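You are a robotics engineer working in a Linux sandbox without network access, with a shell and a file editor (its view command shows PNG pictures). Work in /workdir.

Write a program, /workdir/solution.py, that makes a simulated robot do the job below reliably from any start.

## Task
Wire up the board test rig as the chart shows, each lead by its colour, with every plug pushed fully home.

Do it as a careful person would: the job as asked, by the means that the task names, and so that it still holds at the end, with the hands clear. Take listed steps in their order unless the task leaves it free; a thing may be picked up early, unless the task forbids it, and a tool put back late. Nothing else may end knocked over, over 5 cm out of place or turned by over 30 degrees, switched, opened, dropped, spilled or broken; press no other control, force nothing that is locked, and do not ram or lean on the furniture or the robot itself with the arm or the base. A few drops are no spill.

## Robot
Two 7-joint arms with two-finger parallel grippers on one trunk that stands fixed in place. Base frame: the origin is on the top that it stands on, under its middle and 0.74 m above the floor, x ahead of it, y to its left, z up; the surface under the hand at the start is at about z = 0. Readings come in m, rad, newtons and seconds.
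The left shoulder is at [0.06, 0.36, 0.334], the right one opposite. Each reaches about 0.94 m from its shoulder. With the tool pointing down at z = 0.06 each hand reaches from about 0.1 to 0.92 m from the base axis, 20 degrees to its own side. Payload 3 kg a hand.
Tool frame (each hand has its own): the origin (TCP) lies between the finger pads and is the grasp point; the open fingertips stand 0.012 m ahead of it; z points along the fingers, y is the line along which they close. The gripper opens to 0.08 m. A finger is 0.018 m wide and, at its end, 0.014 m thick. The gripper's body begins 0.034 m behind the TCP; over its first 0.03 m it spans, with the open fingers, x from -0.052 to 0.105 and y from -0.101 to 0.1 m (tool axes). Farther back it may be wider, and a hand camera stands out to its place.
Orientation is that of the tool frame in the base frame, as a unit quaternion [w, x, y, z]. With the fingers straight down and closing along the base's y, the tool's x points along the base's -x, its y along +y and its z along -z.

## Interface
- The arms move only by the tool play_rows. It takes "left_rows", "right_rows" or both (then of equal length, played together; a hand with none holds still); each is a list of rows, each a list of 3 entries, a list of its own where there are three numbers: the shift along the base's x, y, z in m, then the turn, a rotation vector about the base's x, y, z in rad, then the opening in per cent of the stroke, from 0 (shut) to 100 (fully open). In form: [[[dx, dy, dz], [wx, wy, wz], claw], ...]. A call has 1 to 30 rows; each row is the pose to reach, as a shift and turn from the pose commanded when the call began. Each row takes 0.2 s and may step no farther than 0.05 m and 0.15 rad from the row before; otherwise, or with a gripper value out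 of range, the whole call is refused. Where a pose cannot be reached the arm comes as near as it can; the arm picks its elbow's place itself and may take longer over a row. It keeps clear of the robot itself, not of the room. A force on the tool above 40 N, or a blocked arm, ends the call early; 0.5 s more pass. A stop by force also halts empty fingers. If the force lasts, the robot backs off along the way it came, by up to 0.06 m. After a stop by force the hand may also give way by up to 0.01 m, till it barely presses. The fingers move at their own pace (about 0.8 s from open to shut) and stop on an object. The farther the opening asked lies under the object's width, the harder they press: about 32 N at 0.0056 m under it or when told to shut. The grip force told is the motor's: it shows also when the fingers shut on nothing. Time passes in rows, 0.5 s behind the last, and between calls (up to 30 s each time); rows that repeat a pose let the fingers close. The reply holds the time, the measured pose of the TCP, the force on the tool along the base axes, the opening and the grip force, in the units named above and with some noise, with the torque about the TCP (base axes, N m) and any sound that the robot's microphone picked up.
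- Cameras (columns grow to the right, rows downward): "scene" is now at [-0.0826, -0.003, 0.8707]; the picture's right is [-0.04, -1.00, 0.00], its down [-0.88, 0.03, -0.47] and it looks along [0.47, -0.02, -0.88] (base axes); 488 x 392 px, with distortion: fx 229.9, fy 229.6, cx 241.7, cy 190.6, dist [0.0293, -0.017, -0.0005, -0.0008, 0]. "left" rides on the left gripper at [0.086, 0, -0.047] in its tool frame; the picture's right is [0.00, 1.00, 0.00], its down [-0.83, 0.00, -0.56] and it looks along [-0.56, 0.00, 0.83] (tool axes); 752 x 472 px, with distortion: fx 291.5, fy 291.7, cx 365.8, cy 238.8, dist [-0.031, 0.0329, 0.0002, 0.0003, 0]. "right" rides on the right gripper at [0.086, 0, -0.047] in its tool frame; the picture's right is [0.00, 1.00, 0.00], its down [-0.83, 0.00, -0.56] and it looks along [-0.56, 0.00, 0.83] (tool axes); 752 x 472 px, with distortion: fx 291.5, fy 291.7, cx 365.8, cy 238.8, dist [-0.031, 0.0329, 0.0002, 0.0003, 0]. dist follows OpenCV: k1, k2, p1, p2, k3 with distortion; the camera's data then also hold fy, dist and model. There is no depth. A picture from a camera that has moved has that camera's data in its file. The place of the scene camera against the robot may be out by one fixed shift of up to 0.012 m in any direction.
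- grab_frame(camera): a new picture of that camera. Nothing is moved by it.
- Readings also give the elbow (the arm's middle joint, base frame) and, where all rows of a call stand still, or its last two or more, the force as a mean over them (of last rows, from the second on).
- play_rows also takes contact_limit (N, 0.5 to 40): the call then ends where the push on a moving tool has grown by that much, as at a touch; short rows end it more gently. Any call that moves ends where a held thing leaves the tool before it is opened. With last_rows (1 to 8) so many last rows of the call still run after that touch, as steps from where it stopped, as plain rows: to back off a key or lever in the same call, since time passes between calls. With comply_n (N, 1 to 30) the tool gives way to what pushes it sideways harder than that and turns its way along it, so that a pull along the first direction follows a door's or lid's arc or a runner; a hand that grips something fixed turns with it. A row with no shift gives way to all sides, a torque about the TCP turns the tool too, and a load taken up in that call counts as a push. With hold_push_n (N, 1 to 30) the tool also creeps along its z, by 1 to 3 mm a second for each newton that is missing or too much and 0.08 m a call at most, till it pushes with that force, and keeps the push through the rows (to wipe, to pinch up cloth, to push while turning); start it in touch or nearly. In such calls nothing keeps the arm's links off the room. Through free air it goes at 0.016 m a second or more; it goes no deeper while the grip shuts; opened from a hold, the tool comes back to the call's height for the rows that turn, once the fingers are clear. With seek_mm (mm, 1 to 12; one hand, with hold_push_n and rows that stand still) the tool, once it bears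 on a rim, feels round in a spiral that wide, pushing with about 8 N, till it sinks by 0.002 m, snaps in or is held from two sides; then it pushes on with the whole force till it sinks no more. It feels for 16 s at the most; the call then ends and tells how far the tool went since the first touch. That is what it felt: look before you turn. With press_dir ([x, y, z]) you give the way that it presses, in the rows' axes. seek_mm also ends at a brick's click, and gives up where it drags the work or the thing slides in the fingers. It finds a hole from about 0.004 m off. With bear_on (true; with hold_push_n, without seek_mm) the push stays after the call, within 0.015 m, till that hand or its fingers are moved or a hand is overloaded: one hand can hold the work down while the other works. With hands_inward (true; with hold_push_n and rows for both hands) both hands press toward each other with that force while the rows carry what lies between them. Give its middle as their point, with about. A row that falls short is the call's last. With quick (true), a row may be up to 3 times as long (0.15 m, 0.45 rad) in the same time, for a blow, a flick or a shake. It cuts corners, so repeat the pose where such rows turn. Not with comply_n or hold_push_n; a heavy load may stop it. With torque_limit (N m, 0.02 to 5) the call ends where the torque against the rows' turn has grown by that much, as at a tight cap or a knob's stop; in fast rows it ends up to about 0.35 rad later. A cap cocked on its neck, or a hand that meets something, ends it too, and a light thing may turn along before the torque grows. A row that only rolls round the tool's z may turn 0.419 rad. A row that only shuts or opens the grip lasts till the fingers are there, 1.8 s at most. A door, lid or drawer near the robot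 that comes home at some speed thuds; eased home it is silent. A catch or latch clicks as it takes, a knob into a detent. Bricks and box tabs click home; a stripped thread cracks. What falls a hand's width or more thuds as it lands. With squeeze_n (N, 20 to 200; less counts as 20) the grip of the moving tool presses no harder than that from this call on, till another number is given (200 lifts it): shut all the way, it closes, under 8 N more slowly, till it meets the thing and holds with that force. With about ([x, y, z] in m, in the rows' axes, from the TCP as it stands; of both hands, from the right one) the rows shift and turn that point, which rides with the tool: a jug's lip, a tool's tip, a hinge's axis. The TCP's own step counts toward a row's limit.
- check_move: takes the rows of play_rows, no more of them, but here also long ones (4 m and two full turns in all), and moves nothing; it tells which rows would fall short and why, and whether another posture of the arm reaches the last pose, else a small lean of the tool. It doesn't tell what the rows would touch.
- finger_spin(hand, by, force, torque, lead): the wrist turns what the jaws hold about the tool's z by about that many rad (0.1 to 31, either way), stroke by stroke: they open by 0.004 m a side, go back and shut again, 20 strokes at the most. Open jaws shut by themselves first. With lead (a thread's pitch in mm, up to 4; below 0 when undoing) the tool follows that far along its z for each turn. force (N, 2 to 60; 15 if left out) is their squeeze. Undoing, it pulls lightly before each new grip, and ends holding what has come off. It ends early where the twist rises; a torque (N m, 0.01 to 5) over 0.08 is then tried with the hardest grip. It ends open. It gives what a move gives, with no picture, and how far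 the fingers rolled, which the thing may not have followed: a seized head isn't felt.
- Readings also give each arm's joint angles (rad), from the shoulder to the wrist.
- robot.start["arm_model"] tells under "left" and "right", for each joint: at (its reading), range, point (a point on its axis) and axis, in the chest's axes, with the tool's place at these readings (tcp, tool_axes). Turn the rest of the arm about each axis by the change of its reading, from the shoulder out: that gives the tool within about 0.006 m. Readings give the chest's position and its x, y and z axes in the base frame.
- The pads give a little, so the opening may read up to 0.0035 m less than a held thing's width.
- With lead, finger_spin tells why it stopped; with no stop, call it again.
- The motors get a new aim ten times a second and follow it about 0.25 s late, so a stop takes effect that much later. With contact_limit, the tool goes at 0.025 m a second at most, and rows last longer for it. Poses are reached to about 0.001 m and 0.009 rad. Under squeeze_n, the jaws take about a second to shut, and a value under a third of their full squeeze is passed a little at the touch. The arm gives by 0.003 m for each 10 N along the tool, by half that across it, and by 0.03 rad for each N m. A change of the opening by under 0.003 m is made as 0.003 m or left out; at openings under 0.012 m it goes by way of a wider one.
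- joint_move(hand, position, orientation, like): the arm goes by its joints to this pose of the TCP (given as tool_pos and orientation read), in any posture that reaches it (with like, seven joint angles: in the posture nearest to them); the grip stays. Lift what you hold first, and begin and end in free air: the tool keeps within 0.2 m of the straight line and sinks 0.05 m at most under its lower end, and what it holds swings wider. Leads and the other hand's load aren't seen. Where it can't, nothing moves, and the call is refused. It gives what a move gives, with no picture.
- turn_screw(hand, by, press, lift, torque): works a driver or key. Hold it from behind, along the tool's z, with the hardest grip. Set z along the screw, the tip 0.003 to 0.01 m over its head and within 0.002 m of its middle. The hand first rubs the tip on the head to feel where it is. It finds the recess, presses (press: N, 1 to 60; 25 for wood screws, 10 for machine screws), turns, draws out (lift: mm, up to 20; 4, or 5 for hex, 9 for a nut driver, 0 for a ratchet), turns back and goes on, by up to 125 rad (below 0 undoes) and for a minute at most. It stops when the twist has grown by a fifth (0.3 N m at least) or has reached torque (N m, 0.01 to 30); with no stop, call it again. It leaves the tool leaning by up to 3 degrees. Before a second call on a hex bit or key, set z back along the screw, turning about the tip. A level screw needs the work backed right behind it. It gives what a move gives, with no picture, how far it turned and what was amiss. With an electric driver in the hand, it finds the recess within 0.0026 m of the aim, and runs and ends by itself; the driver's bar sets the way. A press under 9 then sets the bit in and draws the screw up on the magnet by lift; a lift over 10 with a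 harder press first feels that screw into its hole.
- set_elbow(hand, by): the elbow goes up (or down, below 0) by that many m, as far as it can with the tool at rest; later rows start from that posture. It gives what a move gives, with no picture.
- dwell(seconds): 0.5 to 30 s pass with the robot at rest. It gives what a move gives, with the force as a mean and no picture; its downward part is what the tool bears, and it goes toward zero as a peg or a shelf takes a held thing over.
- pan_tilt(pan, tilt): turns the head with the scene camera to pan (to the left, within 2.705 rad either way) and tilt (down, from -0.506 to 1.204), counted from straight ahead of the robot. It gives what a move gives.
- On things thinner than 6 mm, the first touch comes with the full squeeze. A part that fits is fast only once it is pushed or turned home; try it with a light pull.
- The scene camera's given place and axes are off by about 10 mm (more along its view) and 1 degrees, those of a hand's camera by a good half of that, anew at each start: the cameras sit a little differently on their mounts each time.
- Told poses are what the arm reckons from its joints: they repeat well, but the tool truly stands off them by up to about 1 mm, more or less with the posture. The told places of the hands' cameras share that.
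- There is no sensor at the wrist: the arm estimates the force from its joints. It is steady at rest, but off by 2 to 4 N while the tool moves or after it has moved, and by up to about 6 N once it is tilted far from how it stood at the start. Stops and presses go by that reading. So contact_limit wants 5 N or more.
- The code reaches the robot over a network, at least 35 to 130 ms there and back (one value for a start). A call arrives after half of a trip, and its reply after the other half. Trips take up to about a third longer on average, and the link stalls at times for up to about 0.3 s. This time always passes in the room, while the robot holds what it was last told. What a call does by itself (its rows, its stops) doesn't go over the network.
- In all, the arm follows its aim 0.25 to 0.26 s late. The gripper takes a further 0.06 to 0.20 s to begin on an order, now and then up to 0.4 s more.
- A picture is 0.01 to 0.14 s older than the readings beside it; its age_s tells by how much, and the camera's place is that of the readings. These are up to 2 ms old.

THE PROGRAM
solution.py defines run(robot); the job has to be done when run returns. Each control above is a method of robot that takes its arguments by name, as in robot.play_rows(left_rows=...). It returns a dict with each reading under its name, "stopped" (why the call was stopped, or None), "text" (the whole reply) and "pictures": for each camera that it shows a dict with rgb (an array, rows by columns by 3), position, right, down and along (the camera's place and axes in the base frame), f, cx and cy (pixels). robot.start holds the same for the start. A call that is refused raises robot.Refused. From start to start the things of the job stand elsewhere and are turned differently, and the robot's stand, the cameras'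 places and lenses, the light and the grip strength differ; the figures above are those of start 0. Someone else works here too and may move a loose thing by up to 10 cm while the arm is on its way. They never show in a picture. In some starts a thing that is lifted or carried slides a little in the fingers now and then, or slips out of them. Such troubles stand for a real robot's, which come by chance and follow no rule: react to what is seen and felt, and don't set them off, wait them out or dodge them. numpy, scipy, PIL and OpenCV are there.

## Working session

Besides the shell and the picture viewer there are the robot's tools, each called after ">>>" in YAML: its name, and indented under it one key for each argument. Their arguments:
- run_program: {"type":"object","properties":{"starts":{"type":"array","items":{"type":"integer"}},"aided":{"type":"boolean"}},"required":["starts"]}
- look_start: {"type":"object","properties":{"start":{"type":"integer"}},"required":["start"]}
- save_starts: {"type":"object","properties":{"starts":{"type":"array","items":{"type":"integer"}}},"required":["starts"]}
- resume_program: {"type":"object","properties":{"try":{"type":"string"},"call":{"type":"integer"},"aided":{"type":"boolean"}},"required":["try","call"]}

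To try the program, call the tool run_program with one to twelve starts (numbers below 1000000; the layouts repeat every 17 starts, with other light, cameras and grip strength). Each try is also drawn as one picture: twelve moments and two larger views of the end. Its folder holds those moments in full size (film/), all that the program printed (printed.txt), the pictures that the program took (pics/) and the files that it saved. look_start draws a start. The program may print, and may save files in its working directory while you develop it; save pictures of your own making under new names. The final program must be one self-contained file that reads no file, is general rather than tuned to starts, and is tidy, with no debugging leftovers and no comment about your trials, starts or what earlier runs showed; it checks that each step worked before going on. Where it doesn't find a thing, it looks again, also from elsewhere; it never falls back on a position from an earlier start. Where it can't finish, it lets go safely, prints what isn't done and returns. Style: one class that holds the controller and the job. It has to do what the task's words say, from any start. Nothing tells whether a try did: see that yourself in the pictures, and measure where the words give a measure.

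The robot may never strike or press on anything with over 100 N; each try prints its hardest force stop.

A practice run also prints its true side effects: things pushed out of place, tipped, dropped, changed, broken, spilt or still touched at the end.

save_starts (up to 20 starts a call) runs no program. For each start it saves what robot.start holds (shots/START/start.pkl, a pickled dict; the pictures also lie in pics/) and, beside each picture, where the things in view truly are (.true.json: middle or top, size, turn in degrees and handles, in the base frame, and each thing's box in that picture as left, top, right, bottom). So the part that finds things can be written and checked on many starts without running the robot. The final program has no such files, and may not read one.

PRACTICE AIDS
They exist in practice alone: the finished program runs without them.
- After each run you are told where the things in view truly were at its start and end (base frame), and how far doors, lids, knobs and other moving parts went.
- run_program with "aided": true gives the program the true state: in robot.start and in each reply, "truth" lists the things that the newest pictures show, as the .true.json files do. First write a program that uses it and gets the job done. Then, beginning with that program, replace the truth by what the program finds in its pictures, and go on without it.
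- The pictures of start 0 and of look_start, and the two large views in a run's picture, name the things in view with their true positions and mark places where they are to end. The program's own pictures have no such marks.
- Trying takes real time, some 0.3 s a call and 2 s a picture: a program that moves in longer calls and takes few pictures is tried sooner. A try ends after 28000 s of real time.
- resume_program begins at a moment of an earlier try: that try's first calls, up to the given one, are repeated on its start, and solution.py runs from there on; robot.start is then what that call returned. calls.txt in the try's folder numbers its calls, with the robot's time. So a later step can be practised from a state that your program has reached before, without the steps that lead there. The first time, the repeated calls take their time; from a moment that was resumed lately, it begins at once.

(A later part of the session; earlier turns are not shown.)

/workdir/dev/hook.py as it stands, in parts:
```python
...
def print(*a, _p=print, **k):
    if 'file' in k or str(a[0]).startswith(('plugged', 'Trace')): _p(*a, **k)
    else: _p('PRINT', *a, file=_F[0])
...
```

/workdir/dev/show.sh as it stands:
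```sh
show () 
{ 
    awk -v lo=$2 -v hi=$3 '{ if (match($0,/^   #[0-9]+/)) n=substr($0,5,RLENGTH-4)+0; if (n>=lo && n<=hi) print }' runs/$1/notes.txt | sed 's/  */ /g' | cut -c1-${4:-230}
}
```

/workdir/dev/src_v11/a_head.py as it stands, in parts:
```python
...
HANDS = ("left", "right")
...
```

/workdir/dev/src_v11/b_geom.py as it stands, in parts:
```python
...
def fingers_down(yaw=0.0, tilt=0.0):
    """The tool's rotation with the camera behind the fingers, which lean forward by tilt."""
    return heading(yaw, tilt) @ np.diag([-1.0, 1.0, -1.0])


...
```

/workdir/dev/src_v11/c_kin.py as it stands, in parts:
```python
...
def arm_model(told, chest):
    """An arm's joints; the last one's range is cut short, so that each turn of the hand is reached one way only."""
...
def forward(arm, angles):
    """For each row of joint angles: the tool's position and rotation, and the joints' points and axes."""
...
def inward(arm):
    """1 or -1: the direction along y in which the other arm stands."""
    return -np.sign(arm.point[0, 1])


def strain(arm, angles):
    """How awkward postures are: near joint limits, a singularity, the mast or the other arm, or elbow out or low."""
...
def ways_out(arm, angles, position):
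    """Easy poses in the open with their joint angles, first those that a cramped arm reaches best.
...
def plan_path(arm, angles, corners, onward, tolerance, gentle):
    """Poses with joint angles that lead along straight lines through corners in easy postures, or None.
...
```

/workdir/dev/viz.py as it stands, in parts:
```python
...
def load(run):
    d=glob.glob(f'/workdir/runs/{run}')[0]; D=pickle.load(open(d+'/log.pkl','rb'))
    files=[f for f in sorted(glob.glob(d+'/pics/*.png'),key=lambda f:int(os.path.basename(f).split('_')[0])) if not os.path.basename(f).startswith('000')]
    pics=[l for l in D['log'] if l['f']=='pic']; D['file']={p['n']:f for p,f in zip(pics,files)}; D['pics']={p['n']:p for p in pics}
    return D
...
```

```bash
cd /workdir; . dev/show.sh; show 039_start108 70 78 200; show 035_start91 69 77 200; cat > dev/t122.py <<'E'
import sys,pickle,numpy as np,glob,os
src=''.join(open('/workdir/src/'+f).read() for f in sorted(os.listdir('/workdir/src')) if f.endswith('.py'))
exec(src)
np.set_printoptions(precision=2,suppress=True,linewidth=200)
st=pickle.load(open('shots/6/start.pkl','rb'))
arms={h:arm_model(st['arm_model'][h],np.array(st['chest position'])) for h in HANDS}
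a=arms['left']
q=np.array([0.686,-0.469,-0.665,2.642,2.552,-0.543,-2.662])
t,R,_,_=forward(a,q[None])
for y in (0.36,0.38,0.40,0.42):
  for x in (0.40,0.43):
    goal=(np.array([x,y,0.15]),fingers_down(0,-0.35))
    path=plan_path(a,q,[(t[0],R[0]),goal],(),0.015,False)
    print(x,y,[(p[0],l) for p,l in path][:2])
for w in ways_out(a,q,t[0])[:30:5]: print(w[0][0],w[1])
# all joint moves with large start strain & low
for r in sorted(glob.glob('runs/0[34][0-9]_*/log.pkl')):
    if not ('039' in r or '040' in r or '035' in r): continue
    L=pickle.load(open(r,'rb'))['log']
    prev=None
    for e in L:
        if e['f']!='call': continue
        if prev is not None and e['name']=='joint_move' and e['n']>10:
            h=e['hand'];a=arms[h]
            q0=np.array(prev['state'][h+'_joint angles']);q1=np.array(e['state'][h+'_joint angles'])
            if np.abs(q1-q0).max()>1.8:
                way=q0+np.linspace(0,1,11)[:,None]*(q1-q0)
                t,R,P,A=forward(a,way);o=-inward(a)
                print(r[5:17],e['n'],h[0],'str %.0f wr %.2f zmin %.2f'%(strain(a,q0[None])[0],(o*P[:,5,1]).max(),t[:,2].min()),q0,q1,t[0],t[-1])
        prev=e
E
python3 dev/t122.py
```

```text
 #70 play_ l t144 [ -0.4 0. -39.4] -> [379. 416.9 55.8] F [ 1. 0.5 -0.5] g11.2 q 
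 #71 play_ l t146 [ -0.2 -0.3 -40. ] -> [377.9 416.4 16.6] F [-1.1 0. 1.5] g11.2 q STOP stopped in row 9 (left hand): the force on the tool changed by as much as was asked; the commanded pose now lies
 #72 play_ l t148 [0. 0. 0.] -> [378.6 416.1 16.5] F [-1. 0. 0.3] g20.2 q 
 #73 play_ l t159 [ 0. 0. 233.5] -> [378.6 416.3 249.7] F [-0.3 0. -1. ] g20.2 q [ 0.7 -0.5 -0.7 2.6 2.5 -0.5 -2.6] 
> locate (black)
 #74 joint l t163 -> [387.1 391.5 233. ] F [-1.1 -1.2 0. ] g20.2 q [ 2.2 1.1 -2.1 3. 1.2 1. -0.9] 
 #75 joint l t164 -> [428. 270.5 149.6] F [-0.3 1.2 0.6] g20.2 q [ 1.8 0.9 -1.6 2.5 1. 1.4 -0.5] 
 #76 PIC
= look_down <black [374.9 417.3 4.4] yaw 0 c1.97> <black [369.4 280.5 6.4] yaw -27 c1.91> <red [352.8 138.8 6.3] yaw -8 c1.99> <red [358.6 179.7 6.1] yaw -9 c1.97> <green [371. 96.9 5.8] yaw 10 c1.99>
= locate <black [374.9 417.3 4.4] yaw 0 c1.97> <black [369.4 280.5 6.4] yaw -27 c1.91> <red [352.8 138.8 6.3] yaw -8 c1.99> <red [358.6 179.7 6.1] yaw -9 c1.97> <green [371. 96.9 5.8] yaw 10 c1.99> <g
= laying_pose (0.086, [379. 366.6 16.2] e[180. 0. 180.])
= laying_pose (4.213, [379.4 254.6 12.3] e[180. 0. 180.])
> carry_out (FETCH l <black [369.4 280.5 6.4] yaw -27 c1.91> >367 <at [-3. -0.] yaw -0.0 tilt 0.00 b2 l22 h0> land None cost -1.4)
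> approach (<black [369.4 280.5 6.4] yaw -27 c1.91>, <at [-3. -0.] yaw -0.0 tilt 0.00 b2 l22 h0>)
 #77 joint l t169 -> [379.3 275.1 134.9] F [-0.2 -0.4 0. ] g20.2 q [ 2.2 0.8 -1.7 2.8 1.2 0.9 -1. ] 
 #78 play_ l t170 [ -0.1 0.4 -72.7] -> [379.3 275.5 62.3] F [-0.7 0.2 0.8] g20.2 q 
 #69 play_ l t142 [ -0.7 -0.3 -39.1] -> [380.6 416.5 55.1] F [-0.1 1. 1.7] g11.1 q 
 #70 play_ l t144 [ 0.3 0.3 -39.3] -> [381. 416.5 15.9] F [-0.3 0. 0.8] g11.1 q 
 #71 play_ l t145 [0. 0. 0.] -> [381. 416.5 15.9] F [-0.3 -0. 0.8] g20.1 q 
 #72 play_ l t156 [ 0. 0. 234.1] -> [381. 416.4 250.2] F [0.7 0.6 1. ] g20.1 q [ 0.7 -0.5 -0.7 2.6 2.5 -0.6 -2.6] 
> locate (black)
 #73 joint l t164 -> [389.1 392. 233.6] F [ 0.4 -0.3 0.2] g20.1 q [ 2.2 1.1 -2.1 3. 1.2 1. -0.9] 
 #74 joint l t165 -> [426.9 271.1 150.2] F [ 0.5 0. -0.4] g20.1 q [ 1.8 0.9 -1.6 2.5 0.9 1.4 -0.5] 
 #75 PIC
= look_down <black [379.3 416.5 4.6] yaw 0 c1.99> <black [369.8 279.7 6.6] yaw -28 c1.92> <red [351.7 138.9 6.9] yaw -9 c1.99> <red [357.7 180.1 7.1] yaw -8 c1.97> <green [376.3 55. 5.8] yaw 10 c1.97>
= locate <black [379.3 416.5 4.6] yaw 0 c1.99> <black [369.8 279.7 6.6] yaw -28 c1.92> <red [351.7 138.9 6.9] yaw -9 c1.99> <red [357.7 180.1 7.1] yaw -8 c1.97> <green [376.3 55. 5.8] yaw 10 c1.97> <g
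= laying_pose (0.104, [380.7 366.8 16.2] e[180. 0. 180.])
= laying_pose (4.208, [380.4 275.8 16.2] e[180. 0. 180.])
> carry_out (FETCH l <black [369.8 279.7 6.6] yaw -28 c1.92> >367 <at [-14. 0.] yaw 0.3 tilt 0.00 b5 l23 h0> land None cost -0.8)
> approach (<black [369.8 279.7 6.6] yaw -28 c1.92>, <at [-14. 0.] yaw 0.3 tilt 0.00 b5 l23 h0>)
 #76 joint l t170 -> [369.8 280.2 135.2] F [ 0. 0. -0.3] g20.1 q [ 2.3 0.8 -1.7 2.9 1.2 0.9 -0.7] 
 #77 play_ l t171 [ 0. -0.5 -73. ] -> [369.7 279.3 62.1] F [ 0.7 -1.4 -0.1] g27.0 q 
0.4 0.36 [(array([0.38, 0.41, 0.23]), array([ 2.12,  1.1 , -2.1 ,  2.96,  1.19,  1.05, -0.94])), (array([0.4 , 0.36, 0.15]), array([ 1.68,  1.11, -1.62,  2.58,  1.01,  1.45, -0.79]))]
0.43 0.36 [(array([0.39, 0.41, 0.23]), array([ 2.11,  1.08, -2.09,  2.94,  1.19,  1.03, -0.94])), (array([0.42, 0.37, 0.17]), array([ 1.71,  1.13, -1.69,  2.61,  1.08,  1.39, -0.83]))]
0.4 0.38 [(array([0.38, 0.41, 0.23]), array([ 2.1 ,  1.12, -2.09,  2.95,  1.2 ,  1.06, -0.96])), (array([0.4 , 0.38, 0.15]), array([ 1.62,  1.21, -1.62,  2.57,  1.05,  1.51, -0.88]))]
0.43 0.38 [(array([0.39, 0.41, 0.23]), array([ 2.08,  1.1 , -2.08,  2.94,  1.2 ,  1.05, -0.96])), (array([0.42, 0.39, 0.17]), array([ 1.65,  1.2 , -1.69,  2.6 ,  1.11,  1.44, -0.9 ]))]
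0.4 0.4 [(array([0.38, 0.41, 0.23]), array([ 2.07,  1.13, -2.08,  2.95,  1.21,  1.08, -0.98])), (array([0.4 , 0.4 , 0.15]), array([ 1.57,  1.2 , -1.61,  2.56,  1.04,  1.49, -0.92]))]
0.43 0.4 [(array([0.39, 0.41, 0.23]), array([ 2.05,  1.11, -2.07,  2.93,  1.22,  1.07, -0.98])), (array([0.43, 0.4 , 0.15]), array([ 1.49,  1.14, -1.58,  2.48,  1.01,  1.46, -0.88]))]
0.4 0.42 [(array([0.38, 0.42, 0.23]), array([ 2.08,  1.09, -2.1 ,  2.95,  1.19,  1.04, -0.98])), (array([0.4 , 0.42, 0.15]), array([ 1.51,  1.2 , -1.61,  2.56,  1.03,  1.48, -0.96]))]
0.43 0.42 [(array([0.39, 0.42, 0.23]), array([ 2.03,  1.13, -2.06,  2.93,  1.23,  1.09, -1.  ])), (array([0.43, 0.42, 0.15]), array([ 1.44,  1.15, -1.57,  2.47,  1.  ,  1.45, -0.92]))]
[0.42 0.29 0.3 ] [ 2.41  0.8  -2.28  2.64  0.63  1.18 -0.33]
[0.42 0.29 0.3 ] [-0.73 -0.8   0.86  2.64  0.63  1.18 -0.33]
[0.5  0.29 0.4 ] [-1.38 -1.12  1.04  2.19  0.9   1.69 -0.6 ]
[0.42 0.29 0.4 ] [-1.53 -1.63  0.83  2.34  1.05  2.12 -0.86]
[0.42 0.29 0.4 ] [-1.57  1.26  2.26  2.39 -0.85  1.76  1.01]
[0.42 0.29 0.4 ] [ 0.23 -0.61 -0.04  2.48 -0.02  1.27  0.21]
035_start100 18 l str 0 wr 0.09 zmin 0.10 [ 2.12  0.61 -1.06  2.52  0.46  0.28  1.03] [ 2.28  0.7  -1.23  2.69  1.85  0.35 -0.9 ] [0.38 0.   0.1 ] [0.38 0.12 0.1 ]
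035_start100 36 r str 0 wr 0.12 zmin 0.10 [ 2.19  0.6  -1.11  2.61  0.6   0.23  0.88] [ 2.2   0.55 -1.23  2.73  1.97  0.25 -1.13] [ 0.38 -0.04  0.1 ] [ 0.38 -0.16  0.1 ]
035_start101 224 l str 4 wr 0.10 zmin 0.05 [ 0.68 -0.17  0.3   2.69  0.66  0.74 -0.94] [ 2.69  0.87 -1.76  2.61  1.28  1.37 -1.34] [0.25 0.01 0.18] [0.25 0.01 0.18]
035_start101 286 r str 66 wr 0.37 zmin 0.21 [ 0.73 -0.48 -0.68  2.64  2.53 -0.55 -2.63] [ 2.07  0.74 -2.17  2.23  0.6   1.41 -0.35] [ 0.38 -0.41  0.25] [ 0.5  -0.29  0.4 ]
035_start86/ 18 l str 0 wr 0.09 zmin 0.10 [ 2.11  0.57 -1.05  2.53  0.34  0.26  1.12] [ 2.3   0.69 -1.23  2.69  1.84  0.34 -0.87] [ 0.38 -0.    0.1 ] [0.38 0.12 0.1 ]
035_start86/ 36 r str 0 wr 0.12 zmin 0.10 [ 2.19  0.61 -1.11  2.61  0.65  0.24  0.83] [ 2.23  0.61 -1.25  2.74  1.93  0.3  -1.08] [ 0.38 -0.04  0.1 ] [ 0.38 -0.16  0.1 ]
035_start86/ 574 r str 18 wr 0.03 zmin 0.22 [ 1.49  0.39 -0.64  1.96  2.83 -0.57 -1.98] [ 1.89  1.18 -1.94  1.8   1.09  1.8  -0.04] [ 0.44 -0.02  0.22] [ 0.5  -0.02  0.4 ]
035_start88/ 18 l str 0 wr 0.10 zmin 0.10 [ 2.12  0.59 -1.06  2.53  0.43  0.27  1.04] [ 2.27  0.68 -1.23  2.69  1.86  0.34 -0.91] [0.38 0.   0.1 ] [0.38 0.12 0.1 ]
035_start88/ 36 r str 0 wr 0.12 zmin 0.10 [ 2.17  0.64 -1.1   2.58  0.69  0.25  0.8 ] [ 2.25  0.7  -1.28  2.73  1.92  0.39 -1.03] [ 0.39 -0.04  0.1 ] [ 0.39 -0.16  0.1 ]
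035_start91/ 18 l str 0 wr 0.09 zmin 0.10 [ 2.13  0.63 -1.06  2.51  0.5   0.29  0.99] [ 2.27  0.7  -1.22  2.68  1.85  0.34 -0.89] [0.38 0.   0.1 ] [0.38 0.12 0.1 ]
035_start91/ 36 r str 0 wr 0.11 zmin 0.10 [ 2.22  0.59 -1.12  2.62  0.58  0.24  0.92] [ 2.19  0.49 -1.2   2.73  2.01  0.19 -1.18] [ 0.37 -0.04  0.1 ] [ 0.37 -0.16  0.1 ]
035_start91/ 752 r str 20 wr 0.02 zmin 0.24 [ 1.65  0.39 -0.8   1.97  2.84 -0.57 -1.98] [ 1.89  1.18 -1.93  1.8   1.09  1.8  -0.04] [ 0.44 -0.02  0.24] [ 0.5  -0.02  0.4 ]
035_start92/ 18 l str 0 wr 0.09 zmin 0.10 [ 2.12  0.61 -1.06  2.52  0.48  0.27  1.  ] [ 2.28  0.71 -1.23  2.69  1.85  0.36 -0.9 ] [0.38 0.   0.1 ] [0.38 0.12 0.1 ]
035_start92/ 36 r str 0 wr 0.12 zmin 0.10 [ 2.18  0.62 -1.1   2.6   0.65  0.24  0.84] [ 2.25  0.66 -1.27  2.74  1.94  0.35 -1.06] [ 0.38 -0.04  0.1 ] [ 0.38 -0.16  0.1 ]
035_start92/ 916 l str 0 wr -0.04 zmin 0.13 [ 1.72  0.58 -0.87  1.98  0.77  1.17  0.43] [ 1.96  0.41 -0.91  2.29  0.92  0.74 -2.  ] [ 0.36 -0.11  0.15] [ 0.31 -0.11  0.13]
035_start92/ 1431 l str 3 wr 0.02 zmin 0.16 [ 2.69  0.36 -1.79  2.36  0.73  1.   -2.03] [ 1.87  0.54 -1.08  2.12  0.77  1.16  0.04] [ 0.32 -0.05  0.25] [ 0.37 -0.05  0.16]
035_start92/ 1434 l str 0 wr -0.01 zmin 0.13 [ 1.8   0.58 -1.04  2.08  0.81  1.19  0.3 ] [ 1.82  0.34 -0.81  2.34  0.85  0.65 -1.91] [ 0.38 -0.05  0.15] [ 0.33 -0.08  0.13]
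035_start92/ 1443 l str 0 wr 0.02 zmin 0.24 [ 1.94 -0.03 -0.97  2.34  0.31  0.76 -1.49] [ 1.62  0.41 -0.79  1.88  0.56  1.28  0.58] [ 0.33 -0.08  0.25] [ 0.38 -0.12  0.24]
035_start92/ 1532 r str 0 wr 0.18 zmin 0.13 [ 1.84  0.91 -1.51  2.39  0.97  1.4  -0.37] [ 2.35  0.57 -1.75  2.75  1.08  0.98 -2.74] [ 0.43 -0.2   0.15] [ 0.35 -0.17  0.13]
035_start94/ 18 l str 1 wr 0.16 zmin 0.10 [ 2.34  0.74 -1.21  2.7   1.19  0.31  0.39] [ 2.15  0.42 -1.33  2.81  2.14  0.22 -1.51] [0.37 0.1  0.1 ] [0.37 0.22 0.1 ]
035_start94/ 95 l str 82 wr 0.41 zmin 0.20 [ 0.7  -0.53 -0.73  2.66  2.5  -0.56 -2.67] [ 1.78  1.05 -2.1   2.2   0.85  1.64 -0.59] [0.37 0.44 0.25] [0.5 0.3 0.4]
035_start94/ 420 l str 3 wr 0.17 zmin 0.24 [ 2.71  0.77 -1.84  2.46  0.85  1.12  1.6 ] [ 2.34  0.9  -1.96  2.58  0.81  1.54 -0.22] [0.32 0.   0.25] [0.35 0.19 0.24]
035_start96/ 18 l str 0 wr 0.09 zmin 0.10 [ 2.11  0.59 -1.05  2.52  0.4   0.27  1.07] [ 2.27  0.69 -1.23  2.68  1.86  0.34 -0.9 ] [ 0.38 -0.    0.1 ] [0.38 0.12 0.1 ]
035_start96/ 36 r str 0 wr 0.12 zmin 0.10 [ 2.21  0.59 -1.12  2.63  0.61  0.22  0.87] [ 2.17  0.49 -1.21  2.73  2.    0.2  -1.21] [ 0.37 -0.04  0.1 ] [ 0.37 -0.16  0.1 ]
035_start96/ 550 r str 22 wr 0.03 zmin 0.23 [ 1.52  0.38 -0.67  1.96  2.85 -0.57 -1.99] [ 1.89  1.18 -1.94  1.8   1.09  1.81 -0.04] [ 0.44 -0.02  0.23] [ 0.5  -0.01  0.4 ]
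035_start97/ 18 l str 1 wr 0.17 zmin 0.10 [ 2.33  0.74 -1.2   2.7   1.2   0.3   0.37] [ 2.14  0.42 -1.35  2.81  2.13  0.23 -1.53] [0.37 0.11 0.1 ] [0.37 0.23 0.1 ]
035_start97/ 37 r str 0 wr 0.05 zmin 0.10 [ 2.05  0.65 -0.98  2.36  0.34  0.37  1.18] [ 2.21  0.65 -1.1   2.58  1.66  0.25 -0.66] [0.38 0.06 0.1 ] [ 0.38 -0.06  0.1 ]
035_start98/ 18 l str 0 wr 0.10 zmin 0.10 [ 2.12  0.59 -1.06  2.54  0.42  0.26  1.05] [ 2.28  0.7  -1.23  2.7   1.85  0.35 -0.9 ] [0.38 0.   0.1 ] [0.38 0.13 0.1 ]
035_start98/ 36 r str 0 wr 0.12 zmin 0.10 [ 2.2   0.62 -1.11  2.61  0.67  0.24  0.84] [ 2.23  0.6  -1.25  2.74  1.96  0.3  -1.11] [ 0.38 -0.04  0.1 ] [ 0.38 -0.16  0.1 ]
039_start105 18 l str 0 wr 0.10 zmin 0.10 [ 2.09  0.55 -1.05  2.55  0.29  0.26  1.15] [ 2.29  0.69 -1.24  2.7   1.86  0.34 -0.9 ] [0.38 0.01 0.1 ] [0.38 0.13 0.1 ]
039_start105 36 r str 0 wr 0.12 zmin 0.10 [ 2.16  0.63 -1.11  2.59  0.68  0.25  0.8 ] [ 2.23  0.69 -1.27  2.73  1.93  0.38 -1.06] [ 0.39 -0.04  0.1 ] [ 0.39 -0.16  0.1 ]
039_start106 39 r str 0 wr 0.08 zmin 0.10 [ 2.24  0.52 -1.1   2.6   0.2   0.27  1.32] [ 2.24  0.42 -1.07  2.71  2.    0.05 -1.04] [0.33 0.01 0.1 ] [ 0.33 -0.11  0.1 ]
039_start106 162 l str 43 wr 0.31 zmin 0.09 [ 0.7  -0.43 -0.5   2.66  2.57 -0.47 -2.5 ] [ 2.45  1.22 -2.16  3.02  1.18  1.05 -0.69] [0.39 0.36 0.25] [0.37 0.33 0.25]
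039_start106 568 r str 22 wr 0.15 zmin 0.18 [ 0.99  0.2  -0.2   2.2   2.85 -0.57 -2.11] [-1.39  0.53  2.24  2.2  -0.42  1.31  1.03] [ 0.39 -0.1   0.19] [ 0.42 -0.07  0.4 ]
039_start108 18 l str 0 wr 0.09 zmin 0.10 [ 2.12  0.59 -1.05  2.51  0.4   0.28  1.08] [ 2.28  0.69 -1.22  2.68  1.84  0.34 -0.87] [ 0.38 -0.01  0.1 ] [0.38 0.12 0.1 ]
039_start108 36 r str 0 wr 0.12 zmin 0.10 [ 2.22  0.61 -1.12  2.62  0.64  0.24  0.86] [ 2.2   0.52 -1.22  2.73  1.98  0.22 -1.15] [ 0.37 -0.04  0.1 ] [ 0.37 -0.16  0.1 ]
039_start108 722 r str 22 wr 0.10 zmin 0.04 [ 1.64  0.39 -0.8   1.96  2.85 -0.57 -1.99] [-0.65  1.15  2.01  2.01 -1.    1.75  1.51] [ 0.44 -0.02  0.24] [ 0.42 -0.01  0.4 ]
039_start109 18 l str 0 wr 0.10 zmin 0.10 [ 2.12  0.61 -1.06  2.52  0.47  0.28  1.01] [ 2.26  0.69 -1.23  2.68  1.85  0.35 -0.91] [0.38 0.   0.1 ] [0.39 0.12 0.1 ]
039_start109 36 r str 0 wr 0.12 zmin 0.10 [ 2.18  0.6  -1.11  2.61  0.63  0.24  0.85] [ 2.21  0.58 -1.24  2.73  1.95  0.27 -1.11] [ 0.38 -0.04  0.1 ] [ 0.38 -0.16  0.1 ]
039_start111 20 l str 1 wr 0.16 zmin 0.10 [ 2.33  0.73 -1.19  2.69  1.14  0.29  0.43] [ 2.16  0.45 -1.32  2.8   2.12  0.23 -1.45] [0.37 0.09 0.1 ] [0.37 0.21 0.1 ]
039_start111 98 l str 80 wr 0.41 zmin 0.14 [ 0.67 -0.53 -0.73  2.66  2.51 -0.56 -2.72] [ 2.09  1.1  -2.11  2.61  0.89  1.42 -0.6 ] [0.37 0.44 0.25] [0.42 0.31 0.3 ]
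039_start111 594 l str 40 wr 0.22 zmin 0.09 [-0.35 -0.29  0.88  2.65  2.85 -0.57 -1.67] [ 2.56  0.73 -2.23  2.57  0.62  1.15 -0.1 ] [0.33 0.3  0.22] [0.42 0.21 0.3 ]
039_start111 618 l str 31 wr 0.20 zmin 0.20 [ 2.88  0.31 -2.3   2.72  2.84 -0.47 -1.76] [ 2.56  0.73 -2.22  2.57  0.62  1.15 -0.1 ] [0.32 0.3  0.2 ] [0.42 0.21 0.3 ]
039_start111 631 l str 33 wr 0.19 zmin 0.19 [ 2.86  0.32 -2.25  2.76  2.86 -0.41 -1.79] [ 2.54  0.74 -2.2   2.56  0.63  1.16 -0.1 ] [0.32 0.29 0.19] [0.42 0.2  0.3 ]
039_start111 645 l str 28 wr 0.33 zmin -0.02 [ 2.71  0.29 -2.63  2.57  2.88 -0.55 -2.18] [-2.32  0.62  2.55  2.66 -0.38  1.05  0.52] [0.38 0.4  0.25] [0.42 0.28 0.3 ]
039_start111 646 l str 93 wr 0.33 zmin 0.13 [-2.32  0.62  2.55  2.66 -0.38  1.05  0.52] [-0.53 -0.56  0.66  2.66  0.4   1.04 -0.18] [0.42 0.28 0.3 ] [0.42 0.3  0.28]
039_start111 663 l str 32 wr 0.24 zmin 0.16 [ 2.88  0.29 -2.38  2.66  2.85 -0.5  -1.89] [-0.04 -0.48  0.42  2.61  0.23  1.    0.21] [0.35 0.3  0.21] [0.42 0.21 0.3 ]
039_start111 680 l str 42 wr 0.23 zmin 0.11 [-0.14 -0.34  0.65  2.68  2.86 -0.57 -1.81] [ 2.56  0.72 -2.24  2.58  0.61  1.14 -0.11] [0.33 0.31 0.23] [0.42 0.21 0.3 ]
039_start111 768 l str 17 wr 0.18 zmin 0.11 [ 0.32 -0.31  0.33  2.62  2.73 -0.47 -2.15] [ 2.47  0.81 -2.08  2.5   0.74  1.22 -0.08] [0.36 0.23 0.25] [0.42 0.16 0.3 ]
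039_start111 974 l str 16 wr 0.19 zmin 0.11 [ 0.3  -0.3   0.32  2.62  2.72 -0.46 -2.16] [ 2.48  0.8  -2.1   2.51  0.73  1.22 -0.09] [0.37 0.24 0.25] [0.42 0.17 0.3 ]
039_start111 1014 l str 0 wr 0.26 zmin 0.14 [ 1.93  0.92 -1.65  2.63  0.94  1.34 -0.55] [ 2.41  0.89 -1.89  3.    1.28  1.11 -2.62] [0.38 0.29 0.15] [0.31 0.28 0.14]
039_start111 1037 l str 0 wr 0.26 zmin 0.13 [ 1.86  0.86 -1.65  2.62  0.9   1.29 -0.56] [ 2.46  0.89 -1.83  3.02  1.22  0.93 -2.72] [0.39 0.31 0.15] [0.32 0.29 0.13]
039_start111 1079 l str 0 wr 0.27 zmin 0.14 [ 1.8   0.91 -1.56  2.48  0.94  1.37 -0.49] [ 2.25  0.81 -1.86  2.93  1.37  1.21 -2.6 ] [0.42 0.26 0.15] [0.33 0.25 0.14]
039_start111 1418 l str 16 wr 0.19 zmin 0.11 [ 0.29 -0.3   0.33  2.62  2.73 -0.45 -2.17] [ 2.48  0.8  -2.09  2.51  0.73  1.22 -0.08] [0.37 0.24 0.25] [0.42 0.17 0.3 ]
039_start111 1741 r str 0 wr -0.05 zmin 0.15 [ 1.33  0.15 -0.29  2.12  0.06  0.89 -1.53] [ 1.33  0.65 -0.6   1.7   0.64  1.23  0.46] [0.34 0.13 0.25] [0.44 0.13 0.15]
039_start112 18 l str 0 wr 0.10 zmin 0.10 [ 2.18  0.55 -1.08  2.57  0.34  0.26  1.15] [ 2.37  0.71 -1.25  2.73  1.88  0.35 -0.87] [0.36 0.   0.1 ] [0.36 0.12 0.1 ]
039_start112 36 r str 0 wr 0.12 zmin 0.10 [ 2.2   0.62 -1.11  2.6   0.65  0.24  0.84] [ 2.21  0.56 -1.23  2.73  1.95  0.26 -1.11] [ 0.38 -0.04  0.1 ] [ 0.38 -0.16  0.1 ]
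039_start112 247 l str 25 wr 0.23 zmin 0.05 [ 2.88  0.19 -2.41  2.45  2.81 -0.36 -2.38] [-1.92  0.5   2.44  2.54 -0.36  1.03  0.78] [0.44 0.24 0.25] [0.42 0.17 0.3 ]
039_start112 499 r str 16 wr 0.23 zmin 0.19 [ 2.84  0.26 -2.34  2.54  2.71 -0.5  -1.89] [-0.1  -0.49  0.5   2.59  0.27  1.    0.2 ] [ 0.4  -0.28  0.25] [ 0.42 -0.2   0.3 ]
039_start113 18 l str 0 wr 0.10 zmin 0.10 [ 2.17  0.61 -1.08  2.54  0.52  0.28  0.98] [ 2.29  0.68 -1.23  2.71  1.88  0.33 -0.92] [0.38 0.01 0.1 ] [0.38 0.13 0.1 ]
039_start113 36 r str 0 wr 0.12 zmin 0.10 [ 2.17  0.62 -1.1   2.59  0.65  0.24  0.84] [ 2.26  0.69 -1.27  2.74  1.93  0.37 -1.04] [ 0.39 -0.04  0.1 ] [ 0.38 -0.16  0.1 ]
039_start113 548 r str 23 wr 0.10 zmin 0.06 [ 1.5   0.39 -0.64  1.95  2.85 -0.58 -2.  ] [-0.65  1.15  2.01  2.01 -1.    1.75  1.51] [ 0.44 -0.02  0.23] [ 0.42 -0.01  0.4 ]
039_start114 18 l str 1 wr 0.16 zmin 0.10 [ 2.28  0.74 -1.18  2.67  1.18  0.29  0.36] [ 2.08  0.43 -1.3   2.78  2.1   0.23 -1.5 ] [0.39 0.1  0.1 ] [0.38 0.22 0.1 ]
039_start115 18 l str 0 wr 0.10 zmin 0.10 [ 2.14  0.58 -1.06  2.54  0.4   0.27  1.08] [ 2.31  0.68 -1.23  2.71  1.86  0.33 -0.89] [0.37 0.   0.1 ] [0.37 0.12 0.1 ]
039_start115 36 r str 0 wr 0.13 zmin 0.10 [ 2.15  0.61 -1.1   2.6   0.64  0.23  0.83] [ 2.24  0.69 -1.28  2.74  1.93  0.39 -1.06] [ 0.39 -0.04  0.1 ] [ 0.39 -0.16  0.1 ]
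039_start116 591 l str 31 wr 0.19 zmin 0.19 [ 2.88  0.28 -2.24  2.56  2.85 -0.36 -2.23] [ 0.36 -0.36  0.17  2.54  0.07  0.96  0.47] [0.39 0.21 0.23] [0.42 0.15 0.3 ]
039_start116 657 r str 26 wr 0.16 zmin 0.14 [ 1.99  0.1  -1.2   2.29  2.87 -0.57 -2.13] [-1.38  0.49  2.1   2.4  -0.48  1.06  1.02] [ 0.38 -0.12  0.23] [ 0.42 -0.08  0.3 ]
039_start117 18 l str 0 wr 0.09 zmin 0.10 [ 2.15  0.61 -1.07  2.53  0.47  0.28  1.03] [ 2.3   0.68 -1.23  2.7   1.85  0.33 -0.88] [ 0.38 -0.    0.1 ] [0.37 0.12 0.1 ]
039_start117 36 r str 0 wr 0.11 zmin 0.10 [ 2.21  0.6  -1.12  2.61  0.61  0.24  0.89] [ 2.22  0.55 -1.22  2.73  1.96  0.24 -1.11] [ 0.37 -0.03  0.1 ] [ 0.37 -0.15  0.1 ]
039_start118 262 r str 65 wr 0.37 zmin 0.15 [ 0.72 -0.47 -0.67  2.64  2.53 -0.55 -2.62] [ 2.36  0.84 -2.24  2.63  0.68  1.21 -0.36] [ 0.38 -0.41  0.25] [ 0.42 -0.29  0.3 ]
040_start119 18 l str 0 wr 0.10 zmin 0.10 [ 2.11  0.58 -1.06  2.53  0.39  0.27  1.07] [ 2.28  0.71 -1.24  2.69  1.83  0.37 -0.87] [0.38 0.   0.1 ] [0.38 0.12 0.1 ]
040_start119 36 r str 0 wr 0.12 zmin 0.10 [ 2.17  0.63 -1.1   2.58  0.65  0.25  0.84] [ 2.26  0.68 -1.26  2.73  1.92  0.36 -1.02] [ 0.39 -0.03  0.1 ] [ 0.38 -0.15  0.1 ]
040_start119 276 r str 21 wr 0.08 zmin 0.10 [ 1.04 -0.38  0.    2.52  0.    1.   -0.34] [ 2.74  1.22 -2.01  2.42  1.01  1.58 -1.14] [ 0.27 -0.    0.31] [ 0.27 -0.    0.31]
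040_start120 18 l str 0 wr 0.09 zmin 0.10 [ 2.14  0.58 -1.06  2.54  0.38  0.27  1.11] [ 2.31  0.68 -1.22  2.7   1.84  0.32 -0.86] [ 0.37 -0.    0.1 ] [0.37 0.12 0.1 ]
040_start120 36 r str 0 wr 0.13 zmin 0.10 [ 2.17  0.62 -1.1   2.6   0.68  0.24  0.8 ] [ 2.25  0.69 -1.28  2.74  1.93  0.39 -1.06] [ 0.39 -0.04  0.1 ] [ 0.39 -0.16  0.1 ]
040_start121 18 l str 0 wr 0.06 zmin 0.10 [ 2.04  0.64 -0.99  2.38  0.38  0.35  1.11] [ 2.19  0.66 -1.13  2.59  1.73  0.27 -0.76] [ 0.39 -0.04  0.1 ] [0.39 0.08 0.1 ]
040_start121 41 r str 1 wr 0.15 zmin 0.10 [ 2.31  0.68 -1.18  2.68  1.01  0.26  0.54] [ 2.18  0.46 -1.3   2.79  2.09  0.22 -1.38] [ 0.37 -0.08  0.1 ] [ 0.37 -0.2   0.1 ]
040_start124 18 l str 0 wr 0.09 zmin 0.10 [ 2.16  0.62 -1.07  2.52  0.52  0.29  0.99] [ 2.29  0.7  -1.23  2.69  1.86  0.35 -0.89] [0.38 0.   0.1 ] [0.38 0.12 0.1 ]
040_start124 36 r str 0 wr 0.11 zmin 0.10 [ 2.22  0.6  -1.12  2.62  0.61  0.24  0.9 ] [ 2.21  0.52 -1.21  2.73  1.98  0.22 -1.14] [ 0.37 -0.03  0.1 ] [ 0.37 -0.15  0.1 ]
040_start124 530 r str 24 wr 0.21 zmin 0.20 [ 2.61  0.35 -2.02  2.48  2.85 -0.57 -1.83] [ 0.46 -0.39  0.02  2.57  0.    0.97  0.48] [ 0.39 -0.25  0.26] [ 0.42 -0.17  0.3 ]
040_start125 18 l str 0 wr 0.09 zmin 0.10 [ 2.16  0.61 -1.07  2.53  0.46  0.28  1.04] [ 2.31  0.71 -1.24  2.7   1.84  0.35 -0.86] [ 0.37 -0.    0.1 ] [0.37 0.12 0.1 ]
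040_start125 36 r str 0 wr 0.11 zmin 0.10 [ 2.21  0.61 -1.12  2.61  0.61  0.24  0.89] [ 2.19  0.52 -1.21  2.73  1.97  0.21 -1.14] [ 0.37 -0.04  0.1 ] [ 0.37 -0.16  0.1 ]
040_start125 73 l str 62 wr 0.55 zmin 0.13 [ 0.69 -0.47 -0.67  2.64  2.55 -0.54 -2.66] [ 0.93  0.44 -1.73  2.93  1.35  2.03 -2.5 ] [0.38 0.42 0.25] [0.33 0.37 0.22]
040_start125 76 l str 4 wr 0.54 zmin 0.25 [ 1.09  0.61 -1.92  2.95  1.37  2.2  -2.42] [ 1.74  1.22 -2.1   2.16  0.97  1.77 -0.58] [0.33 0.37 0.25] [0.5  0.26 0.4 ]
040_start126 18 l str 0 wr 0.09 zmin 0.10 [ 2.13  0.62 -1.06  2.51  0.49  0.28  1.  ] [ 2.27  0.68 -1.22  2.69  1.84  0.33 -0.89] [ 0.38 -0.    0.1 ] [0.38 0.12 0.1 ]
040_start126 36 r str 0 wr 0.12 zmin 0.10 [ 2.16  0.63 -1.1   2.58  0.65  0.25  0.84] [ 2.28  0.73 -1.28  2.73  1.92  0.41 -1.  ] [ 0.39 -0.03  0.1 ] [ 0.39 -0.15  0.1 ]
040_start127 41 r str 1 wr 0.20 zmin 0.10 [ 2.24  0.74 -1.19  2.7   1.33  0.29  0.17] [ 1.98  0.39 -1.34  2.79  2.12  0.25 -1.66] [ 0.39 -0.14  0.1 ] [ 0.39 -0.26  0.1 ]
040_start128 20 l str 1 wr 0.16 zmin 0.10 [ 2.29  0.76 -1.19  2.66  1.2   0.31  0.35] [ 2.06  0.42 -1.28  2.77  2.1   0.22 -1.49] [0.39 0.1  0.1 ] [0.39 0.22 0.1 ]
040_start128 534 l str 172 wr 0.45 zmin 0.16 [ 0.32 -0.47 -0.53  2.6   2.86 -0.57 -3.15] [ 2.39  0.79 -2.32  2.65  0.6   1.16 -0.36] [0.36 0.45 0.27] [0.42 0.31 0.3 ]
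040_start134 18 l str 0 wr 0.09 zmin 0.10 [ 2.12  0.61 -1.06  2.52  0.46  0.28  1.02] [ 2.27  0.71 -1.23  2.68  1.85  0.36 -0.88] [0.38 0.   0.1 ] [0.38 0.12 0.1 ]
040_start134 36 r str 0 wr 0.11 zmin 0.10 [ 2.22  0.6  -1.12  2.61  0.6   0.25  0.9 ] [ 2.2   0.5  -1.2   2.73  2.    0.19 -1.16] [ 0.37 -0.03  0.1 ] [ 0.37 -0.15  0.1 ]
040_start135 226 l str 3 wr 0.09 zmin 0.03 [ 0.7  -0.16  0.35  2.71  0.68  0.68 -0.77] [ 2.75  0.91 -1.74  2.62  1.33  1.34 -1.16] [0.23 0.   0.18] [0.23 0.   0.18]
040_start135 287 r str 63 wr 0.37 zmin 0.15 [ 0.71 -0.47 -0.66  2.65  2.52 -0.55 -2.62] [ 2.36  0.85 -2.24  2.63  0.68  1.21 -0.36] [ 0.38 -0.41  0.25] [ 0.42 -0.29  0.3 ]
040_start145 20 l str 1 wr 0.16 zmin 0.10 [ 2.31  0.75 -1.2   2.68  1.18  0.32  0.38] [ 2.13  0.45 -1.32  2.79  2.1   0.25 -1.45] [0.38 0.1  0.1 ] [0.38 0.22 0.1 ]
040_start145 39 r str 0 wr 0.05 zmin 0.10 [ 2.06  0.65 -0.98  2.35  0.35  0.38  1.18] [ 2.23  0.67 -1.11  2.58  1.66  0.26 -0.63] [0.38 0.06 0.1 ] [ 0.38 -0.06  0.1 ]
```

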